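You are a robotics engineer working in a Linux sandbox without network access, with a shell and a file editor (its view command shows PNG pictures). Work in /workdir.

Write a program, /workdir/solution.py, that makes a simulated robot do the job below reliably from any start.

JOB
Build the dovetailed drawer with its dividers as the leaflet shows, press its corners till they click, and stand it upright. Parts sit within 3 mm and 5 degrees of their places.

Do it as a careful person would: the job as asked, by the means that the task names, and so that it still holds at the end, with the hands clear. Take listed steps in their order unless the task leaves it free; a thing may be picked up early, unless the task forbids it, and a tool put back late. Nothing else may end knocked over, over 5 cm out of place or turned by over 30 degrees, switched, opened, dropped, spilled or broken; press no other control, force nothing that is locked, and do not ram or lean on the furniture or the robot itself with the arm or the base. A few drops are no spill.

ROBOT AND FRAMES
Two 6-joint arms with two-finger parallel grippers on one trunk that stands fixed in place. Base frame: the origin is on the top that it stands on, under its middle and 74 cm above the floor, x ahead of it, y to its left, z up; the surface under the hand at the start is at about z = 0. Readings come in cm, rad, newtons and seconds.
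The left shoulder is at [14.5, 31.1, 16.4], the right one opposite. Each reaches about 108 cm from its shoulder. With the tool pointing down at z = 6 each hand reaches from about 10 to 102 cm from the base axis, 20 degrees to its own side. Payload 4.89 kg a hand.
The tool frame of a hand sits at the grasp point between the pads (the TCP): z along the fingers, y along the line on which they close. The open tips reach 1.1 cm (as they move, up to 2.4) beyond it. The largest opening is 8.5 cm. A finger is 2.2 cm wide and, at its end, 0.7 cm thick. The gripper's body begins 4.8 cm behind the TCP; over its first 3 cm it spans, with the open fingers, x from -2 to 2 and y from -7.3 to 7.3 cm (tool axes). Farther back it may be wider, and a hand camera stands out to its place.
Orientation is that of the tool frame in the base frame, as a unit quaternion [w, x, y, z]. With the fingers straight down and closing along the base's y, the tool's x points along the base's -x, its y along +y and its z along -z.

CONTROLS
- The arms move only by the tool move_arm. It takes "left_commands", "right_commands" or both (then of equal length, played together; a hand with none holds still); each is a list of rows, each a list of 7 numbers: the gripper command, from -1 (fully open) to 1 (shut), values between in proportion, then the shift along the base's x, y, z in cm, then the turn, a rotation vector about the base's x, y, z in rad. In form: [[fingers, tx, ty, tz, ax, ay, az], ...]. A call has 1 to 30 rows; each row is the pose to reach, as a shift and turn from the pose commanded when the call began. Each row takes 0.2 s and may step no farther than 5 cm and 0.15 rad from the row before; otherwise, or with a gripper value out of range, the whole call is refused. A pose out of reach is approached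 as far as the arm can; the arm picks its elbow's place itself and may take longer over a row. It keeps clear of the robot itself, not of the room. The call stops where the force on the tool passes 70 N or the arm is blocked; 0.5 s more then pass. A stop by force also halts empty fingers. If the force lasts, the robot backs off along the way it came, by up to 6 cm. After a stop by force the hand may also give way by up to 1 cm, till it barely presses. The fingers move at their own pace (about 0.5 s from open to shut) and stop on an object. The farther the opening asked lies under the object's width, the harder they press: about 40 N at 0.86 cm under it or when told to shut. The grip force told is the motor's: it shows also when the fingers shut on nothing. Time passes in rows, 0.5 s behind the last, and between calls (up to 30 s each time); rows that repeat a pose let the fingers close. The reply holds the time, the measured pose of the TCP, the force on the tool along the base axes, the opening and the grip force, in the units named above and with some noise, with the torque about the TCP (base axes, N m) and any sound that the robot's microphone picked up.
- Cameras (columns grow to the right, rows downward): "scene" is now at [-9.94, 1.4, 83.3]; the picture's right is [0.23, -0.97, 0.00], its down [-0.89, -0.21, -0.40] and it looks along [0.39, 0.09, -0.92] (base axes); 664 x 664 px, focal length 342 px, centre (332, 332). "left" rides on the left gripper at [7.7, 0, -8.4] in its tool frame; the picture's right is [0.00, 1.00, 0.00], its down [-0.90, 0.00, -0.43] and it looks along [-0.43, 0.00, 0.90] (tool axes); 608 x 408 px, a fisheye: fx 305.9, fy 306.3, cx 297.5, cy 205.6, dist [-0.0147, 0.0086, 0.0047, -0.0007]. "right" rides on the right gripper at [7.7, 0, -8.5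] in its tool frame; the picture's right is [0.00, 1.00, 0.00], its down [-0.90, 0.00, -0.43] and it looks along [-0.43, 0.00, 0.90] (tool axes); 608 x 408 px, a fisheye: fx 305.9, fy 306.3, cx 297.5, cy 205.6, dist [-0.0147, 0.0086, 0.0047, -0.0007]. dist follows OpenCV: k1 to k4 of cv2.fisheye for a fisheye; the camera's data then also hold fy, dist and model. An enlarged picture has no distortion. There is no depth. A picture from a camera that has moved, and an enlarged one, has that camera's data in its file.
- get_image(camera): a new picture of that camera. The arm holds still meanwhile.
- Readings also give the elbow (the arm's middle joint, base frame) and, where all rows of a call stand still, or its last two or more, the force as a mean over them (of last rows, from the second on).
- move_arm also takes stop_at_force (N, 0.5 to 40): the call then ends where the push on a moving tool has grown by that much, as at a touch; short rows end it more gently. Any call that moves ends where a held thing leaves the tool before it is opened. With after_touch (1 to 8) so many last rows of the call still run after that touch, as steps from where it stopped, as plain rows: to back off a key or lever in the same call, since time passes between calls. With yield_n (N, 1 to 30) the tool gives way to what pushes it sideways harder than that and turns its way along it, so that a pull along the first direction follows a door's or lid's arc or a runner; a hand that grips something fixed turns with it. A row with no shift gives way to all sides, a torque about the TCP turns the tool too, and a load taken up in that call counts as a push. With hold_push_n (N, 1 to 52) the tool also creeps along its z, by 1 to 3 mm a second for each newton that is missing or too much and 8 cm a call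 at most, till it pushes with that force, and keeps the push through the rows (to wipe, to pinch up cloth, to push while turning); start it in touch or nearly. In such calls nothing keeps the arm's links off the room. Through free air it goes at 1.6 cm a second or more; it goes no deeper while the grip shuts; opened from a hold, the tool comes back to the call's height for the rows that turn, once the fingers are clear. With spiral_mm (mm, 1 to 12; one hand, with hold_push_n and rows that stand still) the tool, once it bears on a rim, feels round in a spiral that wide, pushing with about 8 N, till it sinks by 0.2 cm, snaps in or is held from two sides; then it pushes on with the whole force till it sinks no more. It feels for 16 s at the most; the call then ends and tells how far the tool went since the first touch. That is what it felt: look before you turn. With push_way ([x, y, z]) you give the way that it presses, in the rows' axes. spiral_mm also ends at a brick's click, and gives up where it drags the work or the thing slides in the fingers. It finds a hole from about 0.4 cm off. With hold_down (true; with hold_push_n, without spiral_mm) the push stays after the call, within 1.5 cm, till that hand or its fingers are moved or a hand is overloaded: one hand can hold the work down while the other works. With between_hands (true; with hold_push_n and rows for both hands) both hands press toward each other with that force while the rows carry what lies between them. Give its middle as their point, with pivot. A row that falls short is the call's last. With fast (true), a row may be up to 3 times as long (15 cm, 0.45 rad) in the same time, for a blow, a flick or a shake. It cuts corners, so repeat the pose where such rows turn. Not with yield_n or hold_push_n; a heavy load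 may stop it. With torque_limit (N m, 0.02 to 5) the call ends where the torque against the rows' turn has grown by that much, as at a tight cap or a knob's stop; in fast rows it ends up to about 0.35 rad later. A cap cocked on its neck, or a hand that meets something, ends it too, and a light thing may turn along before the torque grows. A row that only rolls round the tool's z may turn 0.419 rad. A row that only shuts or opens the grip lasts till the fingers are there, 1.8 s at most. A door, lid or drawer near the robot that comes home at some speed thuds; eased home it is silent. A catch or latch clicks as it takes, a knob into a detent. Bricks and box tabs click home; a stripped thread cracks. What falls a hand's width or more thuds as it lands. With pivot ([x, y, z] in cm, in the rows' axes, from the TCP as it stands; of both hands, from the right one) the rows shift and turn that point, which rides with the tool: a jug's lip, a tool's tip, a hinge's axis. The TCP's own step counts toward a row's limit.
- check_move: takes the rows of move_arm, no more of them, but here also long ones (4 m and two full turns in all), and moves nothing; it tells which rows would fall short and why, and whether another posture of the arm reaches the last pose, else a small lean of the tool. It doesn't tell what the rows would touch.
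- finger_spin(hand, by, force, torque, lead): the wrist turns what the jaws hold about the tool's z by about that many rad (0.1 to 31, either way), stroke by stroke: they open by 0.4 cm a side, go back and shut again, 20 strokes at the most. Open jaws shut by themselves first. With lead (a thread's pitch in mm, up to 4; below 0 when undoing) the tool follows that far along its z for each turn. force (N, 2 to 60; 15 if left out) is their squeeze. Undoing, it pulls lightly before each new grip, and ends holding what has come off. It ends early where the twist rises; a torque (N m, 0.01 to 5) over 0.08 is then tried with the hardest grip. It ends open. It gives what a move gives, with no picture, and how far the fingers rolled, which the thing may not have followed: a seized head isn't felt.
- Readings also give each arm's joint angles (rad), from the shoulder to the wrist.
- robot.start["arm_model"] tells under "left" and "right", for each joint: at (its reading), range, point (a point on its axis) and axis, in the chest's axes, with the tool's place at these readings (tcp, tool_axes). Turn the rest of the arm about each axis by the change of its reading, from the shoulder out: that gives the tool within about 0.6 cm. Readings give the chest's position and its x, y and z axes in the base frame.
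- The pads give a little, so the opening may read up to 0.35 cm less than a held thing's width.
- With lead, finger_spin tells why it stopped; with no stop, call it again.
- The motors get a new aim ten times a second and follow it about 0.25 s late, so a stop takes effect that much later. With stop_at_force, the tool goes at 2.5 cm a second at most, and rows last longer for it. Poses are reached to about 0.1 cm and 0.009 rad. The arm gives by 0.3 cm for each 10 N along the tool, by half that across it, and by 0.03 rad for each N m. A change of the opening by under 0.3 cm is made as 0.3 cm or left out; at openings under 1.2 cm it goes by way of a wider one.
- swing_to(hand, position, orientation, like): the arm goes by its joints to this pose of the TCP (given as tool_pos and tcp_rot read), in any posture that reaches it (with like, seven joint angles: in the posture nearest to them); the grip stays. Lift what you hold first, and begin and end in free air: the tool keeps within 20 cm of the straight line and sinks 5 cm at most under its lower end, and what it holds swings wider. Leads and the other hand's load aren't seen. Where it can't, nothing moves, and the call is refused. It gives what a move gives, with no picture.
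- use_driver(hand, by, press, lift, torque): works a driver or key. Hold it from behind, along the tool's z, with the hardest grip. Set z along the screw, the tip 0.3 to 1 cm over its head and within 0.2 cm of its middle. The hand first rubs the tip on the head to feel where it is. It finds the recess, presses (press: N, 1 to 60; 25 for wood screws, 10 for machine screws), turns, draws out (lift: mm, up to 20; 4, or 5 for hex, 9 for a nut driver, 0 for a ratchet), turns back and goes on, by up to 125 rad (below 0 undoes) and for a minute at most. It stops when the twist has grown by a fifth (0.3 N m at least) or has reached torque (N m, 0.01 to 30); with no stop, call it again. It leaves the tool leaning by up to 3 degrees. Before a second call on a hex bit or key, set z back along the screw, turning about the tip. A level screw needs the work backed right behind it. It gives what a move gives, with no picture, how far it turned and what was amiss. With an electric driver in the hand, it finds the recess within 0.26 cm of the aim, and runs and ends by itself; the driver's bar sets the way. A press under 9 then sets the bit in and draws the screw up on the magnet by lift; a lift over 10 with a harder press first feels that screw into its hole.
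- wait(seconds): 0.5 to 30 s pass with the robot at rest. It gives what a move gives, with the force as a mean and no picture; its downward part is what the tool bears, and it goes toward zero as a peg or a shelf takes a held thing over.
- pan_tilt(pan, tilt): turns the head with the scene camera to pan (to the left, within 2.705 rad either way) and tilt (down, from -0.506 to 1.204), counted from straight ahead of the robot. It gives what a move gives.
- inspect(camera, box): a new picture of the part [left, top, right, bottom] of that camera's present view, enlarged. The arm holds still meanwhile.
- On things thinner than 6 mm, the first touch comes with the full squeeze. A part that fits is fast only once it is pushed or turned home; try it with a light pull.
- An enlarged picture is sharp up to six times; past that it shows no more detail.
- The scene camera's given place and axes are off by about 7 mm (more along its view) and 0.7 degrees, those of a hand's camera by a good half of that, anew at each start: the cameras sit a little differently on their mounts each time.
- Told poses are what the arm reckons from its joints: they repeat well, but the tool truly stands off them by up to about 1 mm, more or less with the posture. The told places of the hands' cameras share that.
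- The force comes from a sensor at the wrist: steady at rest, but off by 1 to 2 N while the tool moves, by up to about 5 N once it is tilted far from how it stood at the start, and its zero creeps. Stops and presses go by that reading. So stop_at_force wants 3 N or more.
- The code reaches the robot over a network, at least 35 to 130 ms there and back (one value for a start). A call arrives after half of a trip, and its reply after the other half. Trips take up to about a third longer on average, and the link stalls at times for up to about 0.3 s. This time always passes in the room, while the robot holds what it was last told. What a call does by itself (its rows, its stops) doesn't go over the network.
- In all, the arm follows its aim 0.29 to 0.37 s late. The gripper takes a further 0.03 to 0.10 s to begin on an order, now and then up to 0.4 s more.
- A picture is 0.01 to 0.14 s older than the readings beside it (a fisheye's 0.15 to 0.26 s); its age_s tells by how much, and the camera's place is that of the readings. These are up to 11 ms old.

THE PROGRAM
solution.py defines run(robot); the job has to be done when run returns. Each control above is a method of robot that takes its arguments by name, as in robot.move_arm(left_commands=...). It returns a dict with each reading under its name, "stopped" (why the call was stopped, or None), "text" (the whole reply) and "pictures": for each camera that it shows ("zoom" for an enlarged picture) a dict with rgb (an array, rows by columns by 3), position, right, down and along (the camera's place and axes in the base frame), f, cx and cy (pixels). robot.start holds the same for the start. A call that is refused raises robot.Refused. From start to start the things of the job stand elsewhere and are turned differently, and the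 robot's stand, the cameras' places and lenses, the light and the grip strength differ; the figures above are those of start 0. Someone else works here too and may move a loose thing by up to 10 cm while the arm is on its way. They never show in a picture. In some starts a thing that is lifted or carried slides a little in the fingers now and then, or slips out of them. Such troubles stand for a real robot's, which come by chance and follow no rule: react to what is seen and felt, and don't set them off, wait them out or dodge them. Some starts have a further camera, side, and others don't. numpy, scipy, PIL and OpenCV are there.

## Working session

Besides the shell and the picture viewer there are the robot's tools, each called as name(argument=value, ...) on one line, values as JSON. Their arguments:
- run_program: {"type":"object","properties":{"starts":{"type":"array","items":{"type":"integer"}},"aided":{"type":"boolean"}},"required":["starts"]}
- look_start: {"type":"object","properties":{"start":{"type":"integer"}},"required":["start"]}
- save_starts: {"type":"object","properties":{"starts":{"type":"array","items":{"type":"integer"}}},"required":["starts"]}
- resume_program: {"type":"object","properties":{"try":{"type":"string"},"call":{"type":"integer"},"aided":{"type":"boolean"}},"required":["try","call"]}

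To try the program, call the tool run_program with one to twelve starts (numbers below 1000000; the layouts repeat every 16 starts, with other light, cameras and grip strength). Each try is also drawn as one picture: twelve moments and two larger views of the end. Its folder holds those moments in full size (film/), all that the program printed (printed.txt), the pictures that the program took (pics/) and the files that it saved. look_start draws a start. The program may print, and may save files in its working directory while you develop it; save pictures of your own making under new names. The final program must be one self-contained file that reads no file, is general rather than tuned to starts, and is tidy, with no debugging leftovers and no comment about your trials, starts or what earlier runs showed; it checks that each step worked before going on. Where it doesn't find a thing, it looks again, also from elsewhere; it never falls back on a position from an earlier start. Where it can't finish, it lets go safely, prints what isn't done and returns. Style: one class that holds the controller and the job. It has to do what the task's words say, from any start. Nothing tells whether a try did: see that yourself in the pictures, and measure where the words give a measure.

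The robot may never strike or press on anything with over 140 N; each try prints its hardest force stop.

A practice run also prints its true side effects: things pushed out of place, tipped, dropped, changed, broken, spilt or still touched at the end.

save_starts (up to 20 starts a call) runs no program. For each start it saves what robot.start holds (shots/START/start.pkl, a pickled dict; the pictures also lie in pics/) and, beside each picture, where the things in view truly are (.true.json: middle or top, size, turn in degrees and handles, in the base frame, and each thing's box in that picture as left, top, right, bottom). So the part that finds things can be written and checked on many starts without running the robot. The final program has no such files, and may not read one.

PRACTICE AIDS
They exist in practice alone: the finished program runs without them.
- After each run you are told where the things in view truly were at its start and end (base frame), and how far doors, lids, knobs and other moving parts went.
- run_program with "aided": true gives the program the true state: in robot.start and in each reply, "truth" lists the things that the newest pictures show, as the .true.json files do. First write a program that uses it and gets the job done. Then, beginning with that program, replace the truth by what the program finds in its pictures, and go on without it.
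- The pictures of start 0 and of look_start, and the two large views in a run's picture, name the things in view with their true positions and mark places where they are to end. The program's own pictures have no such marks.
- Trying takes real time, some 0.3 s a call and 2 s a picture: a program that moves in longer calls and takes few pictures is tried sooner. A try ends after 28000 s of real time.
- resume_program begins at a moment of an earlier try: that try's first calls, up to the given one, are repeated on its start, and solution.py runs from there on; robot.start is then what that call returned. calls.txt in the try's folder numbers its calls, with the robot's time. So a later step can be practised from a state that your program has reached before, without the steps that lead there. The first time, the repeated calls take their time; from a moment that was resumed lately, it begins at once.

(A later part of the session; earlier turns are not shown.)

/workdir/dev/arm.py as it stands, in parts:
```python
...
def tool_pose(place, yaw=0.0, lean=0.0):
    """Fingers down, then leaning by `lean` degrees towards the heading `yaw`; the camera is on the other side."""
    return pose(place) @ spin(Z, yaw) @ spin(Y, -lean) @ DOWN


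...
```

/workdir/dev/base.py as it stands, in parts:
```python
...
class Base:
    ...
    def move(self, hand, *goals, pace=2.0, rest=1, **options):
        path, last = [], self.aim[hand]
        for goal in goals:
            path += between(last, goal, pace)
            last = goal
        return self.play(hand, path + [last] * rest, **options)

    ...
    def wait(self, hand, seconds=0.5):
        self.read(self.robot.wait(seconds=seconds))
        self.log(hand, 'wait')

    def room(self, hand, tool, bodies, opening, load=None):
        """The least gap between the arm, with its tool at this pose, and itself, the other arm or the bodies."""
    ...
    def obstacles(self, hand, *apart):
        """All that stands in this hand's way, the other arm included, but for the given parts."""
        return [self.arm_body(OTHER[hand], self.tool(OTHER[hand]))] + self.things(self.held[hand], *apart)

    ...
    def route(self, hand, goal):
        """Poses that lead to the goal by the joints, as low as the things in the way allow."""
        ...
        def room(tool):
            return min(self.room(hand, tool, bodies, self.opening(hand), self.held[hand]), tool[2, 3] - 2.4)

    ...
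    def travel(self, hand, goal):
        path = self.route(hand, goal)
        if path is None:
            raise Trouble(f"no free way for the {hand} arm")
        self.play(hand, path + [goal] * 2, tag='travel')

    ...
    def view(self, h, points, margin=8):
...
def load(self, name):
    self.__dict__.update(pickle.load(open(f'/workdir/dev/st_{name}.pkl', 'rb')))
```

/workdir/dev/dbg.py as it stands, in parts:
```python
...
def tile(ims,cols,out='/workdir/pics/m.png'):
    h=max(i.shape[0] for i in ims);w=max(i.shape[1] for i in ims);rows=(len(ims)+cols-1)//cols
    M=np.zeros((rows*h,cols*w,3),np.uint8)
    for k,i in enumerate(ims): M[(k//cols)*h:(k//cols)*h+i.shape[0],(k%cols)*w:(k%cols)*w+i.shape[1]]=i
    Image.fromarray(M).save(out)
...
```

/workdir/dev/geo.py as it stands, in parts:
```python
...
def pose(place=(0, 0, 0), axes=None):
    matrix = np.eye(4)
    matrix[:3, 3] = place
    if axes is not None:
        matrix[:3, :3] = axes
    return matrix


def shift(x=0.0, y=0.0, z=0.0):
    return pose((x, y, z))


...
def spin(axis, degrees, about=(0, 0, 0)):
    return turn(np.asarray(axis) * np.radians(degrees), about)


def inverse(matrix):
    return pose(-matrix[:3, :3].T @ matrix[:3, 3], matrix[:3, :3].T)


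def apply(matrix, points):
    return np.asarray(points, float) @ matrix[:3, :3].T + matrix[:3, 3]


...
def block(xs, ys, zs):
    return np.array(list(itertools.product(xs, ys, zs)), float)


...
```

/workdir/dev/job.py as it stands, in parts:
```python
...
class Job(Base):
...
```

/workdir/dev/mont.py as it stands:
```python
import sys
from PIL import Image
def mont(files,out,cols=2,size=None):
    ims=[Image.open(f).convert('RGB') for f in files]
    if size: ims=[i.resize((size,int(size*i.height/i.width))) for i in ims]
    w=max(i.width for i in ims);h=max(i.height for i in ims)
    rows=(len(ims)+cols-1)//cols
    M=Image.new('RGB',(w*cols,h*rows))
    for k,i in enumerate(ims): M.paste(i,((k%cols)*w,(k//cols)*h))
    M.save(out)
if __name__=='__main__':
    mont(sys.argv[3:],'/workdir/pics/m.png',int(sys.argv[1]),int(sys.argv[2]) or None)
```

```bash
cd /workdir && cat dev/job.py dev/exp_walls.py solution.py
```

```text
from base import *
np.set_printoptions(precision=3,suppress=True,linewidth=170)
I=np.eye(4)
def long_axis(part):
    return part.pose[:3, np.ptp(part.shape.box, axis=0).argmax()]
class Job(Base):
    def doubt(self, part, slide, rise, tilt, yaw):
        up = abs(part.pose[2, :3]) > 0.7
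        part.doubt = np.r_[np.where(up, rise, slide), np.where(up, yaw, tilt)]
        part.told = part.pose

    def refit(self, hand, part, name=''):
        v = self.view(hand, corners(part), 20)
        self.doubt(part, .5, .02, .004, .05)
        fit([v], [part], self.things(), radii=(.35, .2, .12, .07, .05)); self.show([v], [part], name, self.things())

    def take(self, hand, part, grasp_of, opening):
        while True:
            old = part.pose
            try:
                return self.take1(hand, part, grasp_of, opening)
            except Trouble as t:
                print('TROUBLE', t)
                if 'left the tool' not in str(t): raise
                self.held[hand] = None; part.pose = old

    def take1(self, hand, part, grasp_of, opening):
        self.fingers(hand, opening)
        self.travel(hand, shift(z=10) @ grasp_of(part))
        self.refit(hand, part, 'far')
        self.move(hand, shift(z=3) @ grasp_of(part), rest=2)
        self.refit(hand, part, 'near')
        self.move(hand, grasp_of(part), pace=.5, stop_at_force=6)
        self.fingers(hand, 0)
        part.grip = inverse(self.tool(hand)) @ part.pose; self.held[hand] = part
        self.move(hand, shift(z=4) @ self.aim[hand], pace=1, rest=2)
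        v = self.view(hand, corners(part), 20); self.doubt(part, .15, .1, .015, .015)
        fit([v], [part]); self.show([v], [part], 'held')
        print('grip change', difference(self.tool(hand) @ part.grip, part.pose, part.shape.middle))
        part.grip = inverse(self.tool(hand)) @ part.pose

    def release(self, hand, opening, back=5):
        self.move(hand, self.tool(hand), pace=.3, rest=0); self.fingers(hand, opening); self.held[hand] = None
        self.move(hand, self.aim[hand] @ shift(z=-back), pace=1)

    def look(self, hand, part, spots, name, seat=I):
        d = self.drawer
        views = [self.view(h, apply(d.pose, box), 15) for h, box in spots]
        for (h, _), v in zip(spots, views):
            if h != hand: v.stance.doubt = [.07] * 3 + [.002] * 3
        if self.held[hand]:
            x, y, z = self.tool(hand)[:3, :3].T
            lever = np.cross(y, centre(part) - self.tool(hand)[:3, 3])
            search(views, part, lattice((np.r_[x, 0, 0, 0], 1.2, .15), (np.r_[z, 0, 0, 0], 1.2, .15), (np.r_[lever, y], .16, .016)), [d], blur=.15)
        part.doubt = [.3, .08, .3, .008, .04, .008]; part.told = part.pose
        self.doubt(d, .3, .02, .003, .02)
        fit(views, [part, d]); self.show(views, [part, d], name)
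        print('rel', difference(seat, inverse(d.pose) @ part.pose, part.shape.middle))
        if self.held[hand]: part.grip = inverse(self.tool(hand)) @ part.pose

    def press(self, hand, limit=35):
        for k in range(10):
            self.move(hand, shift(z=-.2) @ self.aim[hand], pace=.1, rest=2, tag='press')
            if abs(self.now[hand + '_force'][2]) > limit or 'heard' in self.now: break

    def join(self, part, seat=I):
        self.members.append((part.shape, seat)); self.drawer.shape = union(self.members); del self.parts[part.name]

    def wall(self, name):
        h, p, d = 'left', self.parts[name], self.drawer
        self.take(h, p, lambda p: pinch([*(centre(p) - 1.5 * p.pose[:3, 2])[:2], .12], heading(p.pose[:3, 2]), -45, 5.6), 6.8)
        self.travel(h, shift(z=4) @ d.pose @ inverse(p.grip))
        self.move(h, shift(z=2.5) @ d.pose @ inverse(p.grip), pace=1, rest=3)
        w = WALLS[name].way
        spots = [(h, block((w * 8, w * 11), (0, 5.6), (0, 5))), (h, block((w * 2, w * 11), (0, 5.6), (0, 10)))]
        self.look(h, p, spots, 'hover')
        self.move(h, shift(z=1.3) @ d.pose @ inverse(p.grip), pace=.3, rest=4)
        self.look(h, p, spots, 'hover')
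        self.move(h, shift(z=-1.5) @ self.aim[h], pace=.1, stop_at_force=5, tag='down')
        self.press(h)
        self.look(h, p, spots, 'pressed')
        self.release(h, 7.5); self.join(p)

    def tipping(self, standing, way, start_lean, flat_at):
        """Tool poses that hold the front or back by its open edge and lay the drawer on its bottom."""
        wall = WALLS["front" if way < 0 else "back"]
        grasp = tool_pose((way * (INSIDE + wall.thick / 2), HEIGHT - 1.7, WIDTH / 2), -90, start_lean) @ shift(z=-tip_reach(1))
        drag = (flat_at - apply(standing, (0, -WIDTH / 2, 0))) * [1, 1, 0]
        return [pose(drag * k) @ standing @ spin(X, 90 * k) @ grasp for k in np.linspace(0, 1, 7)]

    def choose_site(self):
        side, front = self.parts["left side"], self.parts["front"]
        pick = pinch([*(centre(front) - 1.5 * front.pose[:3, 2])[:2], .12], heading(front.pose[:3, 2]), -45, 5.6)
        others = self.things(side, front, self.parts["back"])
        frame = union([(SHAPES[n], I) for n in ("left side", "back")])
        best, choice = -np.inf, None
        for yaw, dx, dy in itertools.product(range(-60, 61, 10), (0, 2, 4), range(-9, 10, 3)):
            site = lay('left side', self.mat + (dx, dy), yaw, I, .7)
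            if (abs(corners(site)[:, :2] - self.mat) > [14.8, 13.8]).any(): continue
            value = -0.01 * abs(yaw) - 0.03 * np.linalg.norm(apply(site.pose, (0, -WIDTH / 2, 0))[:2] - self.mat)
            rooms = [self.room("left", site.pose @ inverse(front.pose) @ pick, others, 5.6)]
            if min(rooms + [3]) + value < best: continue
            rooms.append(self.room("left", pick, [Record(shape=frame, pose=site.pose)], 6.8))
            if min(rooms + [3]) + value < best: continue
            tips = {(h, w, a): min(self.room(h, t, self.fixtures, 3) for t in self.tipping(site.pose, w, a, np.r_[self.mat, 0])[::3]) for h in HANDS for w in (1, -1) for a in (45,)}
            rooms.append(max(tips.values()))
            if min(rooms + [3]) + value > best:
                best, choice = min(rooms + [3]) + value, site
                info = (yaw, dx, dy, np.round(rooms, 1), {k: round(v, 1) for k, v in tips.items() if v > 0})
        print(*info)
        return choice.pose
import sys
sys.path.insert(0,'/workdir/dev')
from job import *
def run(robot):
    s=Job(robot); h='left'
    s.mount,side=pickle.load(open('/workdir/dev/state0.pkl','rb')); side.name='left side'; side.grip=None
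    s.parts={p.name:p for p in [side,lay('front',[30.27,31.47],-1.3,spin(Y,90),.7),lay('back',[29.09,40.94],6.1,spin(Y,90),.5),lay('right side',[17.3,54.7],137,I,.5),
        lay('bottom',[45.28,-27.33],101,spin(X,1.2),9.85),lay('long 1',[21.12,-14.09],13.05,I,2.9),lay('long 2',[21.98,-17.85],13.05,I,2.9),lay('short 1',[22.87,-21.52],13.05,I,2.9),lay('short 2',[23.72,-25.28],13.05,I,2.9)]}
    s.fixtures=[Record(shape=bulk([np.vstack([block((-9.65,9.65),(-21,21),[0]),block([0],(-21,21),[26.5])])]),pose=shift(62.9,20.1)@spin(Z,14))]
    s.take(h,side,lambda p:pinch([*centre(p)[:2],.32],heading(p.pose[:3,0])-180,0,5.6),7)
    site=lay('left side',[33.5,16],0,I,.7).pose
    s.travel(h,shift(z=3)@site@inverse(side.grip))
    s.move(h,shift(z=-.3)@site@inverse(side.grip),pace=.2,stop_at_force=4)
    s.release(h,7,12); side.pose=lay('left side',centre(side),heading(side.pose[:3,0]),I,.7).pose; s.refit(h,side,'laid')
    s.drawer=side; s.members=[(side.shape,I)]
    s.wall('back'); s.wall('front')
    d=s.drawer
    s.travel(h,d.pose@tool_pose([0,12,20],90,-45))
    v=s.view(h,corners(d),20)
    ps=[Record(shape=SHAPES[n],pose=d.pose,name=n) for n in ('left side','front','back')]
    for p in ps: p.doubt=[.2,.2,.02,.02,.02,.02]
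    s.travel(h,d.pose@tool_pose([0,22,20],90,-60)); v2=s.view(h,corners(d),20)
    fit([v,v2],ps); s.show([v,v2],ps,'frame')
    print('rel',difference(ps[0].pose,ps[1].pose,(-10,2.8,18.5)),difference(ps[0].pose,ps[2].pose,(10,2.8,18.5)))
    save(s,'c')
import sys
sys.path.insert(0,'/workdir/dev')
from job import *
def run(robot):
    s=Job(robot); load(s,'c'); d=s.drawer; b=s.parts['bottom']; h='right'
    b.pose=lay('bottom',[45.28,-27.33],101,spin(X,1.2),9.85).pose
    top=apply(b.pose,(0,BOTTOM_Y,18.3)); yaw=heading(b.pose[:3,0])
    g=pinch(top-3*Z,yaw,0,.4)
    s.move(h,shift(z=4)@g); s.move(h,g,pace=.5,stop_at_force=5); s.fingers(h,0)
    b.pose=lay('bottom',top,yaw,I,9.85).pose
    b.grip=inverse(s.tool(h))@b.pose; s.held[h]=b
    s.move(h,shift(z=5)@s.aim[h],pace=1)
    for seat in (I,spin(Z,180,b.shape.middle)):
        print(s.room(h,shift(z=20)@d.pose@seat@inverse(b.grip),[],1),s.room(h,d.pose@seat@inverse(b.grip),[],1))
    s.travel(h,shift(z=21)@d.pose@inverse(b.grip))
    s.move(h,shift(z=19.5)@d.pose@inverse(b.grip),rest=3)
    spots=apply(d.pose,[(-9.4,1.2,18.6),(9.4,1.2,18.6)])
    s.vantage('left',spots,d.pose[:3,1],[d.pose@inverse(b.grip)])
    vs=[s.view('left',p+block(*[(-1.5,1.5)]*3),10) for p in spots]+[s.view('left',np.vstack([spots+5*Z,spots-5*Z]),30)]
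    for v in vs: v.stance.doubt=[.07]*3+[.002]*3
    b.share=d.share=0; b.seen=d.seen=0; b.spread=d.spread=np.zeros(6); s.show(vs,[b,d],'raw')
    save(s,'d')
```

```bash
cd /workdir && cat dev/ctl.py dev/dbg.py dev/truth.py; ls runs; ls runs/022_start0 runs/022_start0/pics | tail -30; tail -5 runs/022_start0/calls.txt; ls shots/0 shots/0/pics; cat shots/0/pics/000_scene.true.json | head -c 3000
```

```text
from geo import *
from kin import *
from models import *
import dbg
E=np.eye(6)
HANDS=("left","right")
def tip_reach(opening):
    return 2.4 - 5.7 + np.sqrt(5.7 ** 2 - max(opening / 2 - 0.63, 0) ** 2)
def gripper_pieces(opening):
    tip, half = tip_reach(opening), opening / 2
    pieces = [block((-3.8, 3.8), (-4.3, 4.3), (-14.2, -6.3)), block((-2, 2), (-3.7, 3.7), (-6.3, -4.8))]
    for s in (-1, 1):
        root = block((-1.5, 1.5), (s * (half - 0.05), s * (half + 2.2)), [tip - 3.8])
        pieces += [np.vstack([root, block((-1.2, 1.2), (s * (half - 0.05), s * (half + 0.9)), [tip + 0.1])]),
                   np.vstack([root, block((-2, 2), (s * 0.5, s * 6.5), [-6.5])])]
    return pieces
class Ctl:
    def __init__(s, robot):
        s.robot, s.now = robot, robot.start
        s.chain = {h: make_chain(robot.start, h) for h in HANDS}
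        s.aim = {h: s.tool(h) for h in HANDS}
        s.jaw = {h: -1.0 if s.now[h+'_gripper_width']>8.3 else 1.0 if s.now[h+'_grasp_force']>10 else 1-s.now[h+'_gripper_width']/4.25 for h in HANDS}
        s.mount = {h: Record(pose=np.eye(4), doubt=[.4, .4, .7] + [.007] * 3) for h in HANDS}
        s.eye = {'left': pose([7.75,0,-8.45],np.array([[0,1,0],[-0.903,0,-0.4297],[-0.4297,0,0.903]]).T)}; s.eye['right']=s.eye['left']
        s.lens = dict(f=305.9,fy=306.3,cx=297.5,cy=205.6,dist=[-0.0147, 0.0086, 0.0047, -0.0007])
        s.n=0
    def tool(s, h):
        w, x, y, z = s.now[h + "_tcp_rot"]
        return pose(s.now[h + "_tool_pos"], Rotation.from_quat([x, y, z, w]).as_matrix())
    def log(s,h,t=''):
        r=s.now
        extra={k:v for k,v in r.items() if not k.startswith(('left_','right_','chest','head','text','pictures','clock','stopped','truth')) and 'joints allow' not in k}
        print(f"{r['clock']:6.1f} {h[0]} {t} p{r[h+'_tool_pos']} e{np.round(difference(s.aim[h],s.tool(h))*[1,1,1,1e3,1e3,1e3],2).tolist()[:3]} F{r[h+'_force']} T{r[h+'_ft_torque']} w{r[h+'_gripper_width']} g{r[h+'_grasp_force']}",r['stopped'] or '',extra or '')
    def move(s, h, *goals, pace=3.5, turn_pace=0.12, rest=0, tag='', **options):
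        path, last = [], s.aim[h]
        for goal in goals:
            step = difference(last, goal)
            count = int(max(np.linalg.norm(step[:3]) / pace, np.linalg.norm(step[3:]) / turn_pace) + 0.999) or 1
            path += [moved(last, step * (i + 1) / count) for i in range(count)]
            last = goal
        path += [last] * rest
        for k in range(0, len(path), 24):
            rows = [[s.jaw[h]] + difference(s.aim[h], p).tolist() for p in path[k:k + 24]]
            s.now = s.robot.move_arm(**{h + "_commands": rows}, **options)
            s.aim[h] = path[k:k + 24][-1]
            s.log(h,tag)
            if s.now["stopped"] or (np.linalg.norm(s.aim[h][:3,3]-s.tool(h)[:3,3])>.25 and np.linalg.norm(s.now[h+'_force'])<5):
                s.aim[h] = s.tool(h)
                return False
        return True
    def fingers(s, h, opening):
        s.jaw[h] = float(np.clip(1 - opening / 4.25, -1, 1))
        s.move(h, s.aim[h], tag='fingers')
        return s.now[h + "_gripper_width"]
    def wait(s,h,t=.5):
        s.now=s.robot.wait(seconds=t); s.log(h,'wait')
    def view(s, h, points, margin=8):
        local = apply(inverse(s.tool(h) @ s.eye[h] @ s.mount[h].pose), points)
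        radius = np.hypot(local[:, 0], local[:, 1])
        angle = np.arctan2(radius, local[:, 2])
        bent = angle * np.polyval(list(s.lens["dist"][::-1]) + [1], angle ** 2) / np.maximum(radius, 1e-9)
        pixels = local[:, :2] * bent[:, None] * s.lens["f"] + [s.lens["cx"], s.lens["cy"]]
        middle, half = (pixels.max(0) + pixels.min(0)) / 2, np.maximum(np.ptp(pixels, axis=0) / 2 + margin, 50)
        box = np.clip([middle - half, middle + half], 0, [608, 408]).astype(int).ravel().tolist()
        picture = s.robot.inspect(camera=h, box=box)["pictures"]["zoom"]
        told = camera_pose(picture)
        view = make_view(picture, Record(pose=told, told=told, doubt=[.01] * 3 + [.0003] * 3), s.mount[h])
        view.screens = [Record(shape=bulk(gripper_pieces(s.now[k + "_gripper_width"])), pose=s.tool(k)) for k in HANDS]
        return view
    def show(s,views,bodies,name='',scenery=()):
        s.n+=1
        dbg.tile([dbg.overlay(v,bodies,scenery,gain=float(np.clip(110/v.image.mean(),1,2.5))) for v in views],min(len(views),3),f'o{s.n:02d}_{name}.png')
        for b in bodies: print('   fit',s.n,name,getattr(b,'name',''),np.round(apply(b.pose,b.shape.middle),3),np.round(np.degrees(Rotation.from_matrix(b.pose[:3,:3]).as_rotvec()),2),'share %.2f'%b.share,b.seen,np.round(b.spread,3))
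    def calibrate(s,h,side,yaws=(-80,0,80)):
        c=apply(side.pose,side.shape.middle); views=[]
        for place,yaw in [((0,0),y) for y in yaws]+[((-4,10 if h=='left' else -10),yaws[1]),((2,-10 if h=='left' else 6),yaws[1])]:
            s.move(h,tool_pose([c[0]+place[0],c[1]+place[1],22],yaw),rest=2)
            v=s.view(h,apply(side.pose,side.shape.box),20)
            if place!=(0,0): v.stance.doubt=[.03]*3+[.0005]*3
            probe=Record(shape=side.shape,pose=side.pose)
            search([v],probe,lattice((E[0],1.5,.25),(E[1],1.5,.25),(E[2],1,.5),(E[5],.04,.02)),blur=.3)
            v.stance.pose=side.pose@inverse(probe.pose)@v.stance.pose
            views.append(v)
        side.doubt=[2,2,.02,.004,.004,.1]
        s.mount[h].told=np.eye(4)
        fit(views,[side],mounts=[s.mount[h]],radii=(.35,.25,.15,.1,.06))
        s.show(views,[side],'cal')
        print('mount',h,np.round(difference(np.eye(4),s.mount[h].pose),4).tolist())
        for v in views: print('  stance',np.round(difference(v.stance.told,v.stance.pose),4))
def lay(name,c,yaw,R,z):
    s=SHAPES[name]; T=spin(Z,yaw)@R; T[:3,3]=0
    m=apply(T,s.middle); T[:3,3]=np.array([c[0],c[1],z])-m
    return Record(shape=s,pose=T,name=name)
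import json, numpy as np, cv2
from PIL import Image
from geo import *
def loadpic(f):
    p={k:(np.array(v) if isinstance(v,list) else v) for k,v in json.load(open(f[:-4]+'.json')).items()}
    p['rgb']=np.array(Image.open(f).convert('RGB')); return p
def overlay(view,bodies,scenery=(),k=1,gain=1.0):
    im=np.clip(view.image*gain,0,255).astype(np.uint8)
    if k!=1: im=cv2.resize(im,None,fx=k,fy=k,interpolation=cv2.INTER_CUBIC)
    cols=[(0,255,255),(255,0,255),(255,255,0),(0,255,0),(80,120,255),(255,80,80)]
    for i,b in enumerate(bodies):
        e=visible_edges(view,b,list(bodies)+list(scenery))
        for p,n,r in zip(e.pixels,e.normals,e.reach):
            t=np.array([-n[1],n[0]])*r*0.45
            a,c=((p-t+.5)*k-.5)*16,((p+t+.5)*k-.5)*16
            cv2.line(im,tuple(a.astype(int).tolist()),tuple(c.astype(int).tolist()),cols[i%6],1,cv2.LINE_AA,4)
    return im
def tile(ims,cols,out='/workdir/pics/m.png'):
    h=max(i.shape[0] for i in ims);w=max(i.shape[1] for i in ims);rows=(len(ims)+cols-1)//cols
    M=np.zeros((rows*h,cols*w,3),np.uint8)
    for k,i in enumerate(ims): M[(k//cols)*h:(k//cols)*h+i.shape[0],(k%cols)*w:(k%cols)*w+i.shape[1]]=i
    Image.fromarray(M).save(out)
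def residuals(views,body,scenery=(),radius=0.1,minn=2):
    """mean offset of each straight model edge, in cm along the model axis nearest to the picture normal"""
    out={}
    for v in views:
        e=visible_edges(v,body,scenery)
        if not len(e.points): continue
        f,t=match_edges(v,e,radius); c=lonely([e])[0]
        slant=np.einsum("ij,ij->i",e.normals,e.pixels-v.centre)/v.f
        g=np.c_[e.normals,-slant]@v.pose[:3,:3].T@body.pose[:3,:3]*e.scale[:,None]
        for i,j in enumerate(e.index):
            if t[i]<0.5 or c[i]<1: continue
            p=body.shape.points[j];d=body.shape.tangents[j];ax=int(abs(d).argmax())
            foot=p-d*(p[ax]/d[ax]) if abs(d[ax])>.999 else p.round(0)
            a=int(abs(g[i]).argmax())
            out.setdefault(('xyz'[ax],tuple(np.round(foot,2).tolist()),'xyz'[a],round(float(np.sort(abs(g[i]))[1]/abs(g[i][a])),0)),[]).append((f[i]/g[i][a],p[a]))
    for k,l in sorted(out.items()):
        l=np.array(l)
        if len(l)>=minn: print(k,len(l),'model %.3f off %.3f sd %.3f'%(l[:,1].mean(),np.median(l[:,0]),l[:,0].std()))
import json,glob,pickle
from base import *
MATS={0:(30.5,11.7),1:(32.5,0),2:(32,10.5),3:(30.6,.8),4:(31.4,9.4),5:(26,-4.2),6:(32.2,0),7:(32.1,0),8:(26.9,-9.8),9:(33.1,10.1),10:(30.5,18.8),11:(33,9.5),12:(33.6,-9.8),13:(31.8,0),14:(30,19.6),15:(32,.4)}
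def things(n):
    out=[]
    for f in sorted(glob.glob(f'/workdir/shots/{n}/pics/*.true.json')):
        for t in json.load(open(f))['things']:
            if not any(t['name']==u['name'] and t['centre']==u['centre'] for u in out): out.append(t)
    return out
def bodies(ts):
    I=np.eye(4); parts={}; fix=[]
    for t in sorted(ts,key=lambda t:-t['centre'][1]):
        n,c,y=t['name'],t['centre'],t['yaw']
        if n=='left drawer side': p=lay('left side',c,y,I,.7)
        elif n=='right drawer side': p=lay('right side',c,y,I,.5)
        elif n=='drawer front': p=lay('front',c,y+90,spin(Y,90),.7)
        elif n=='drawer back': p=lay('back',c,y+90,spin(Y,90),.5)
        elif n=='drawer bottom': p=lay('bottom',c,y,spin(X,1.2),9.85)
        elif 'divider' in n:
            k=n.split()[0]; p=lay(k+(' 2' if k+' 1' in parts else ' 1'),c,y,I,2.9)
        elif n=='drawer leaflet':
            fix.append(Record(shape=bulk([np.vstack([block((-21,21),(-9.65,9.65),[0]),block((-21,21),[0],[26.5])])]),pose=shift(c[0],c[1])@spin(Z,y))); continue
        else: continue
        parts[p.name]=p
    return parts,fix
if __name__=='__main__':
    for n in range(16):
        ts=things(n); print(n,MATS[n],' '.join('%s(%.0f,%.0f,%.0f)'%(t['name'].replace('drawer ','').replace(' ','')[:7],*t['centre'][:2],t['yaw']) for t in sorted(ts,key=lambda t:t['name']) if 'divider' not in t['name'] and 'pencil' not in t['name'] and 'bottom h' not in t['name']))
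002_start1
003_start0
004_start0
005_start0
006_start0
007_start0
008_start0
009_start0
010_start0
011_start0
012_start0
013_start0
014_start0
015_start0
016_start0
017_start0
018_start0
019_start0
020_start0
021_start0
022_start0
runs/022_start0:
calls.txt
film
film.png
o24_raw.png
pics
printed.txt
solution.py

runs/022_start0/pics:
163_zoom.json
163_zoom.png
174_zoom.json
174_zoom.png
175_zoom.json
175_zoom.png
176_zoom.json
176_zoom.png
138 255.3 s move_arm
139 260.3 s move_arm
140 260.3 s inspect
141 260.5 s inspect
142 260.6 s inspect
shots/0:
pics
start.pkl

shots/0/pics:
000_left.json
000_left.png
000_left.true.json
000_right.json
000_right.png
000_right.true.json
000_scene.json
000_scene.png
000_scene.true.json
{"time_s": 0.0, "things": [{"name": "left drawer side", "centre": [31.9, 9.3, 0.7], "size": [21.0, 5.6, 1.0], "yaw": 156.0, "tilt": 0, "foot_top_z": [0.2, 1.2], "box": [301, 282, 359, 347]}, {"name": "drawer bottom", "centre": [45.2, -27.3, 9.9], "size": [19.3, 17.7, 0.4], "yaw": 101.0, "tilt": 91, "foot_top_z": [1.0, 18.7], "box": [436, 258, 539, 300]}, {"name": "long divider", "centre": [21.2, -14.1, 2.9], "size": [19.3, 0.6, 3.8], "yaw": 13.0, "tilt": 0, "foot_top_z": [1.0, 4.8], "box": [408, 328, 421, 407]}, {"name": "short divider", "centre": [22.8, -21.5, 2.9], "size": [16.8, 0.6, 3.8], "yaw": 13.0, "tilt": 0, "foot_top_z": [1.0, 4.8], "box": [437, 332, 453, 402]}, {"name": "long divider", "centre": [22.0, -17.8, 2.9], "size": [19.3, 0.6, 3.8], "yaw": 13.0, "tilt": 0, "foot_top_z": [1.0, 4.8], "box": [422, 328, 437, 407]}, {"name": "short divider", "centre": [23.7, -25.2, 2.9], "size": [16.8, 0.6, 3.8], "yaw": 13.0, "tilt": 0, "foot_top_z": [1.0, 4.8], "box": [451, 332, 469, 402]}, {"name": "drawer front", "centre": [30.4, 31.5, 1.5], "size": [3.0, 5.6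, 18.9], "yaw": -86.0, "tilt": 90, "foot_top_z": [0.0, 3.0], "box": [239, 271, 272, 334]}, {"name": "drawer back", "centre": [29.2, 40.9, 0.5], "size": [1.0, 5.6, 18.9], "yaw": -84.0, "tilt": 90, "foot_top_z": [0.0, 1.0], "box": [210, 269, 235, 296]}, {"name": "right drawer side", "centre": [25.7, 57.0, 0.5], "size": [21.0, 5.6, 1.0], "yaw": 140.0, "tilt": 0, "foot_top_z": [0.0, 1.0], "box": [117, 295, 159, 325]}, {"name": "drawer leaflet", "centre": [62.9, 20.1, 13.3], "size": [42.0, 19.3, 26.5], "yaw": -76.0, "tilt": 0, "foot_top_z": [0.0, 26.5], "box": [231, 128, 393, 247]}, {"name": "bottom holder", "centre": [45.0, -27.3, 1.7], "size": [8.0, 14.0, 3.4], "yaw": 11.0, "tilt": 0, "foot_top_z": [0.0, 3.4], "box": [444, 295, 500, 314]}, {"name": "carpenter pencil", "centre": [70.0, 52.0, 0.4], "size": [15.0, 1.3, 0.8], "yaw": 75.0, "tilt": 0, "foot_top_z": [0.0, 0.8], "box": [205, 175, 241, 193]}, {"name": "board holder", "centre": [22.4, -19.6, 1.4], "size": [16.0, 14.0, 2.8], "yaw": -77.0, "tilt": 0, "foot_top_z": [0.0, 2.8], "box": [400, 342, 473, 397]}]}
```

View /workdir/start0/pics/000_scene.png

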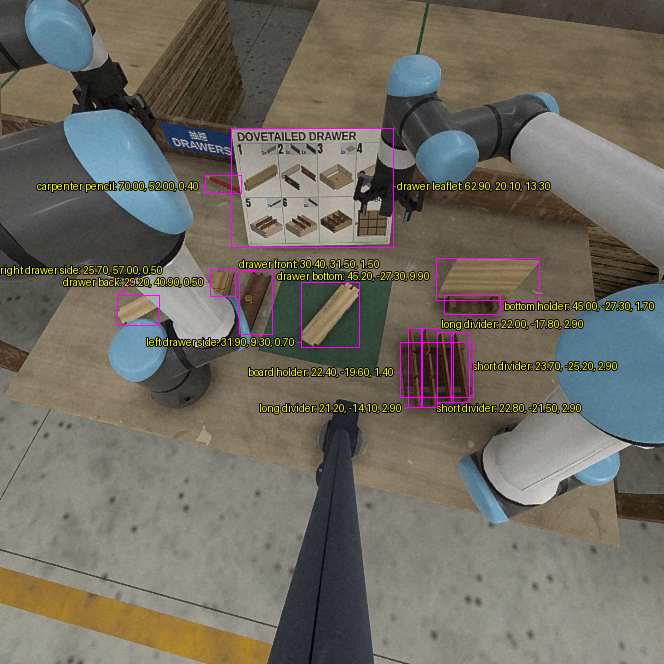

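```bash
cd /workdir && cat runs/022_start0/printed.txt | cut -c1-220 | tail -30; python3 dev/mont.py 3 660 runs/022_start0/pics/174_zoom.png runs/022_start0/pics/175_zoom.png runs/022_start0/pics/176_zoom.png
```

```text
 241.6 r  p[45.42, -27.27, 22.09] e[-0.04, 0.02, -0.01] F[0.0, -0.2, 0.6] T[0.02, -0.03, -0.01] w3.95  
 244.1 r  p[45.44, -27.25, 18.1] e[-0.02, 0.04, 0.0] F[-0.2, 0.0, 0.7] T[-0.01, -0.03, 0.0] w3.95  
 245.4 r fingers p[45.43, -27.25, 18.11] e[-0.03, 0.04, 0.01] F[-0.6, 0.1, 0.8] T[-0.11, 0.03, -0.02] w0.42  
 247.2 r  p[45.38, -27.24, 23.06] e[-0.08, 0.05, -0.04] F[-0.2, 0.1, -0.6] T[-0.01, -0.03, 0.0] w0.42  
12.841755875047312 12.841755875047312
11.09290547952276 11.09290547952276
 252.9 r travel p[30.6, 9.98, 39.01] e[-0.01, 0.03, 0.02] F[0.0, -0.3, -0.7] T[0.04, -0.02, 0.01] w0.42  
 253.8 r travel p[30.61, 9.96, 39.01] e[-0.0, 0.01, 0.02] F[-0.1, -0.3, -0.5] T[0.04, -0.04, 0.0] w0.42  
 255.3 r  p[30.6, 9.97, 37.47] e[-0.01, 0.02, -0.02] F[-0.3, -0.1, 0.0] T[0.0, -0.05, 0.01] w0.42  
vantage [11.204  7.769 41.124] -90
 260.3 l travel p[40.95, 16.01, 29.93] e[-0.02, 0.06, -0.04] F[-0.7, 0.9, -0.6] T[-0.18, 0.01, 0.18] w8.51  
   fit 24 raw bottom [30.55   9.954 29.22 ] [ 0.11  0.   -0.08] share 0.00 0 [0. 0. 0. 0. 0. 0.]
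   fit 24 raw left side [30.359 11.549  9.732] [ 0.06  0.07 -0.22] share 0.00 0 [0. 0. 0. 0. 0. 0.]
```

View /workdir/pics/m.png

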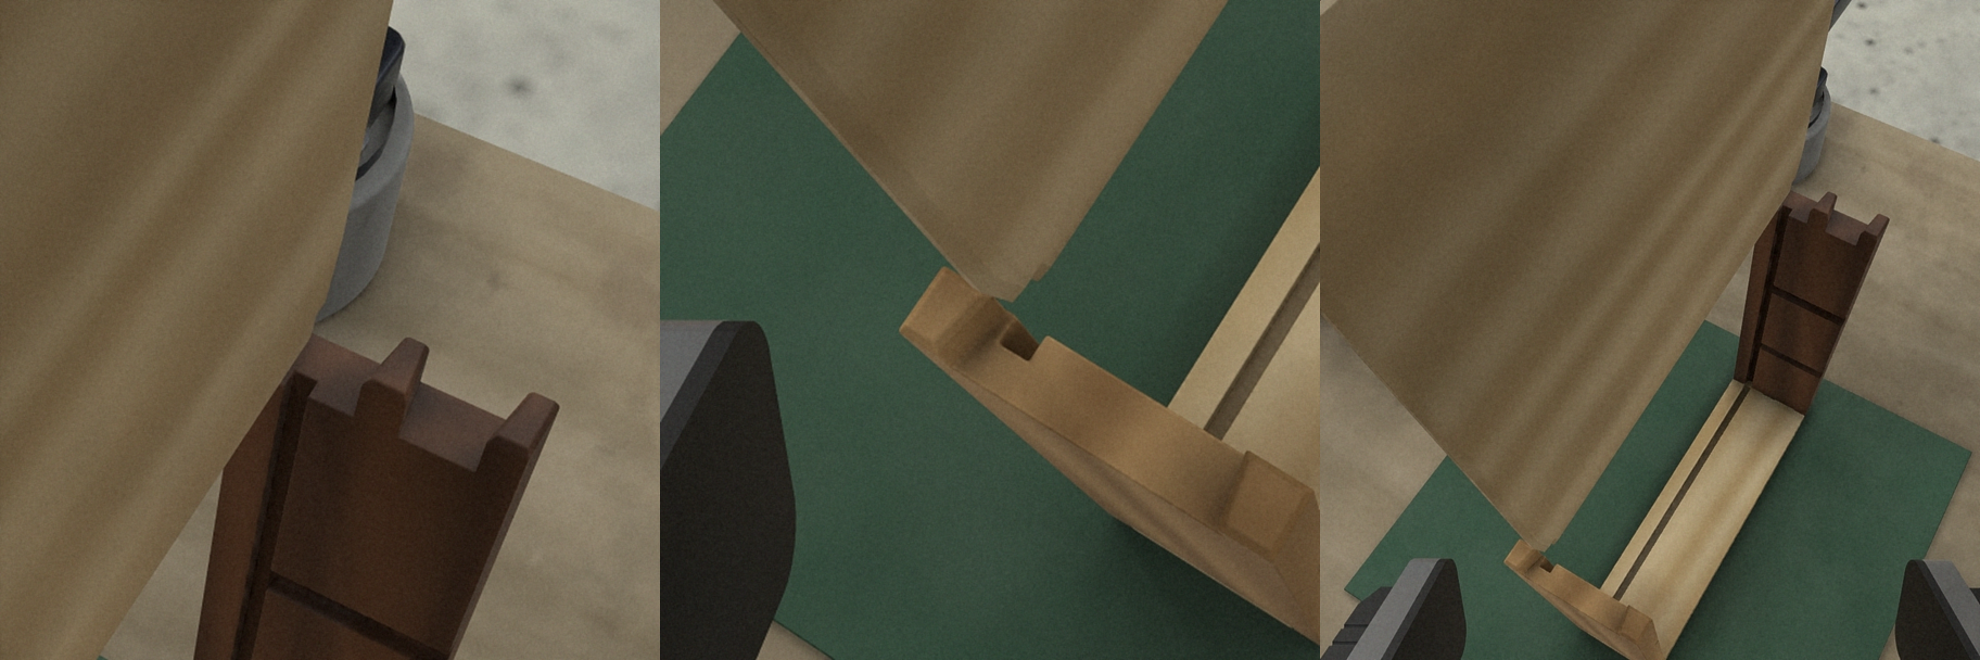

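```bash
cd /workdir && cat > solution.py <<'EOF'
import sys
sys.path.insert(0,'/workdir/dev')
from job import *
def run(robot):
    s=Job(robot); load(s,'d'); d=s.drawer; b=s.parts['bottom']; h='right'
    s.move(h,shift(z=6)@s.aim[h],pace=1)
    s.move('left',shift(z=8)@s.aim['left'],pace=2)
    s.travel('left',tool_pose((40,36,36),0,0))
    cam=s.tool('left')@s.eye@s.mount['left'].pose
    print(cam)
    corner=np.array([9.3,BOTTOM_Y,0.9-0.6])
    out=[]
    # put the corner on the camera's axis with several attitudes of the plate
    def offer(axes_list,far):
        for R in axes_list:
            for roll in range(0,360,30):
                P=cam@shift(z=far)@spin(X,12)@spin(Z,roll)@R@pose(-corner)
                tool=P@inverse(b.grip)
                if s.room(h,tool,s.obstacles(h),1,b)>1 and s.route(h,tool):
                    print('offer',roll,tool[:3,3]); s.travel(h,tool); s.wait(h); return True
        print('none'); return False
    s.travel('left',tool_pose((38,28,36),-90,55))
    cam=s.tool('left')@s.eye@s.mount['left'].pose
    print(cam)
    for name,Rs,far in (('face',[spin(X,90),spin(X,-90)],20),('along x',[spin(Y,90)],17),('along z',[I],17)):
        if offer(Rs,far):
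            for box in (corner+block(*[(-1.5,1.5)]*3), corner+block((-9,3),(-1,1),(-2,9))):
                out.append(s.view('left',apply(b.pose,box),10))
    pickle.dump((out,b),open('/workdir/dev/bottom_views.pkl','wb'))
EOF
```

```text
(no output)
```

resume_program(try="022_start0", call=142)

```text
start 0: the program ran to its end; ended at 276 s after 8 calls; force stops 0; side effects: trinket bottom is still touched; picture: runs/023_start0/film.png
truly, at the start (base frame, cm): left drawer side middle [31.9, 9.3, 0.7], turned 156.0 degrees; drawer bottom middle [45.2, -27.3, 9.9], turned 101.0 degrees; long divider middle [21.2, -14.1, 2.9], turned 13.0 degrees; short divider middle [22.8, -21.5, 2.9], turned 13.0 degrees; long divider middle [22.0, -17.8, 2.9], turned 13.0 degrees; short divider middle [23.7, -25.2, 2.9], turned 13.0 degrees; drawer front middle [30.4, 31.5, 1.5], turned -86.0 degrees; drawer back middle [29.2, 40.9, 0.5], turned -84.0 degrees; right drawer side middle [25.7, 57.0, 0.5], turned 140.0 degrees; drawer leaflet middle [62.9, 20.1, 13.3], turned -76.0 degrees; bottom holder middle [45.0, -27.3, 1.7], turned 11.0 degrees; carpenter pencil middle [70.0, 52.0, 0.4], turned 75.0 degrees; board holder middle [22.4, -19.6, 1.4], turned -77.0 degrees
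truly, at the end (base frame, cm): left drawer side middle [30.4, 11.6, 0.7], turned 0.0 degrees; drawer bottom middle [28.6, 17.3, 39.6], turned 0.0 degrees; long divider middle [21.2, -14.1, 2.9], turned 13.0 degrees; short divider middle [22.8, -21.5, 2.9], turned 13.0 degrees; long divider middle [22.0, -17.8, 2.9], turned 13.0 degrees; short divider middle [23.7, -25.2, 2.9], turned 13.0 degrees; drawer front middle [19.8, 11.6, 9.7], turned 0.0 degrees; drawer back middle [40.4, 11.5, 9.7], turned 0.0 degrees; right drawer side middle [17.3, 54.7, 0.5], turned 137.0 degrees; drawer leaflet middle [62.9, 20.1, 13.3], turned -76.0 degrees
 262.7 r  p[30.56, 9.96, 43.47] e[-0.05, 0.01, -0.02] F[-0.2, -0.1, -0.8] T[0.01, -0.04, -0.01] w0.42  
 264.4 l  p[40.95, 16.05, 37.96] e[-0.02, 0.1, -0.01] F[-0.7, 1.5, -1.0] T[-0.26, 0.05, 0.22] w8.51  
 267.5 l travel p[40.03, 36.04, 36.02] e[0.03, 0.04, 0.02] F[0.5, 0.5, -0.3] T[-0.06, 0.06, -0.01] w8.51  
[[-0.002  0.903  0.43  31.928]
 [ 1.     0.005 -0.005 36.035]
 [-0.007  0.43  -0.903 45.206]
 [ 0.     0.     0.     1.   ]]
 272.4 l travel p[38.04, 28.09, 35.99] e[0.04, 0.09, -0.01] F[-1.7, 1.5, -0.1] T[-0.18, -0.19, 0.26] w8.51  
[[ 1.     0.004  0.    37.969]
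 [ 0.001 -0.167 -0.986 40.262]
 [-0.004  0.986 -0.167 34.629]
 [ 0.     0.     0.     1.   ]]
offer 0 [28.802 14.147 47.535]
 274.9 r travel p[28.73, 14.13, 47.6] e[-0.07, -0.02, 0.07] F[-0.8, 0.7, -0.7] T[-0.09, -0.16, -0.02] w0.42  
 275.9 r wait p[28.74, 14.14, 47.59] e[-0.06, -0.01, 0.06] F[-0.9, 0.8, -0.6] T[-0.12, -0.15, -0.02] w0.42  
none
none
```

```bash
cd /workdir && ls runs/023_start0/pics; python3 dev/mont.py 2 800 $(ls runs/023_start0/pics/*zoom.png | tail -2)
```

```text
177_zoom.json
177_zoom.png
185_zoom.json
185_zoom.png
186_zoom.json
186_zoom.png
```

View /workdir/pics/m.png

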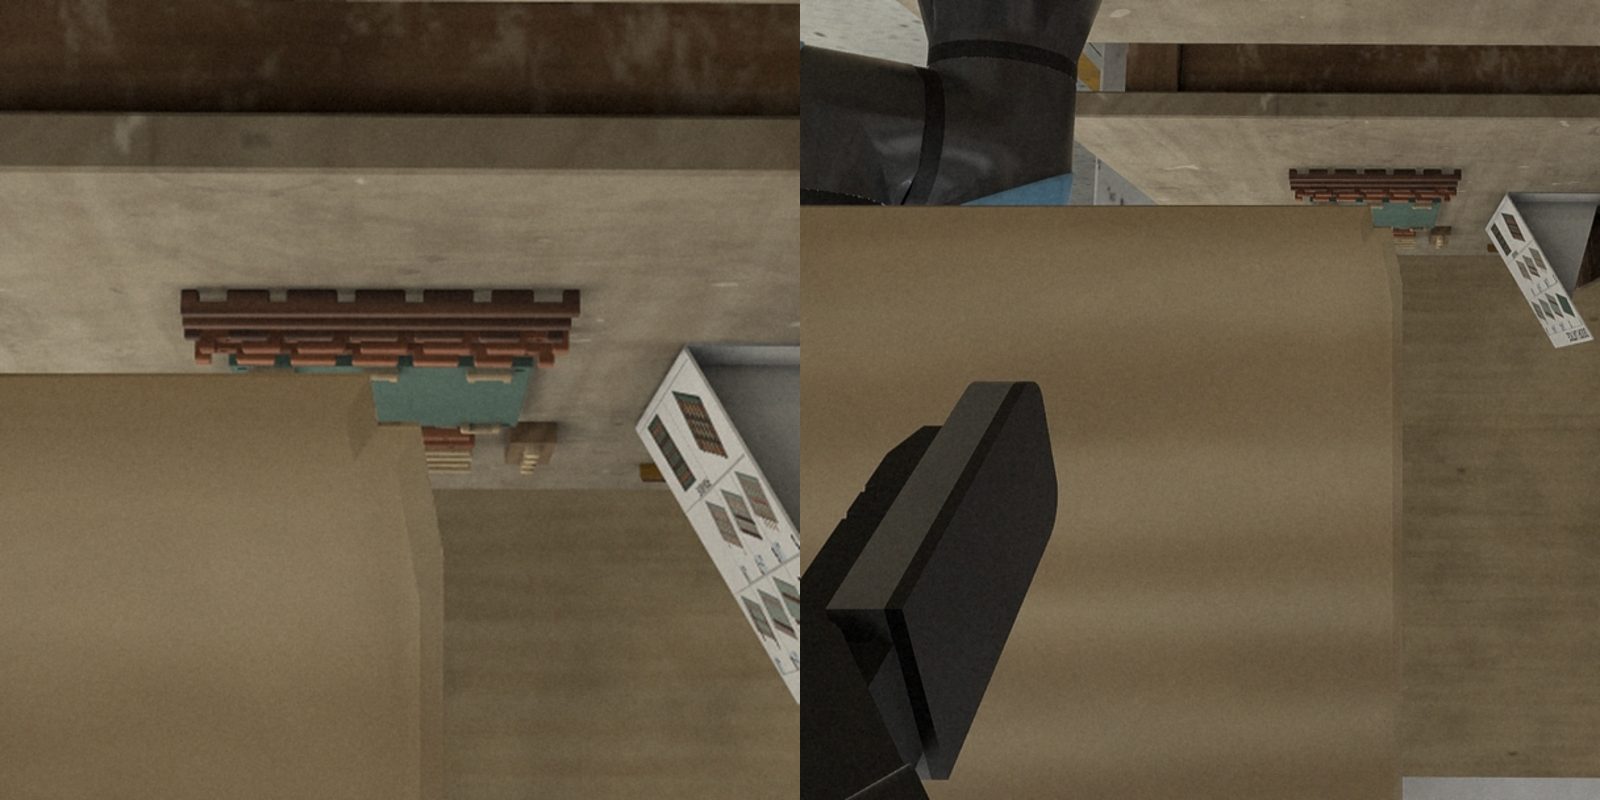

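```bash
cd /workdir && cat > dev/t12.py <<'EOF'
from job import *
vs,b=pickle.load(open('/workdir/dev/bottom_views.pkl','rb'))
v=vs[0]; print(v.image.shape,v.f)
k=v.image.shape[1]/800
def onplate(px,y=BOTTOM_Y):
    T=inverse(b.pose)@v.pose
    d=T[:3,:3]@np.r_[(np.array(px)*k-.5-v.centre)/v.f,1]; o=T[:3,3]
    return o+d*(y-o[1])/d[1]
for n,p in dict(tongue_end=(372,375),notch=(376,426),step_out=(421,427),slant_end=(443,545),edge=(443,790),low=(10,373),crease=(421,790),crease2=(419,595),crease3=(397,430),c4=(352,460),c5=(348,428)).items(): print(n,onplate(p))
im=np.clip((v.image[250:560,200:450]-60)*3,0,255).astype(np.uint8)
dbg.tile([cv2.resize(im,None,fx=3,fy=3,interpolation=cv2.INTER_CUBIC)],1)
EOF
cd dev && python3 t12.py
```

```text
(608, 608, 3) 1824.3
tongue_end [8.93  1.185 0.259]
notch [8.962 1.185 0.694]
step_out [9.339 1.185 0.703]
slant_end [9.525 1.185 1.726]
edge [9.53  1.185 3.922]
low [5.914 1.185 0.242]
crease [9.34  1.185 3.922]
crease2 [9.322 1.185 2.167]
crease3 [9.138 1.185 0.729]
c4 [8.76  1.185 0.987]
c5 [8.728 1.185 0.712]
```

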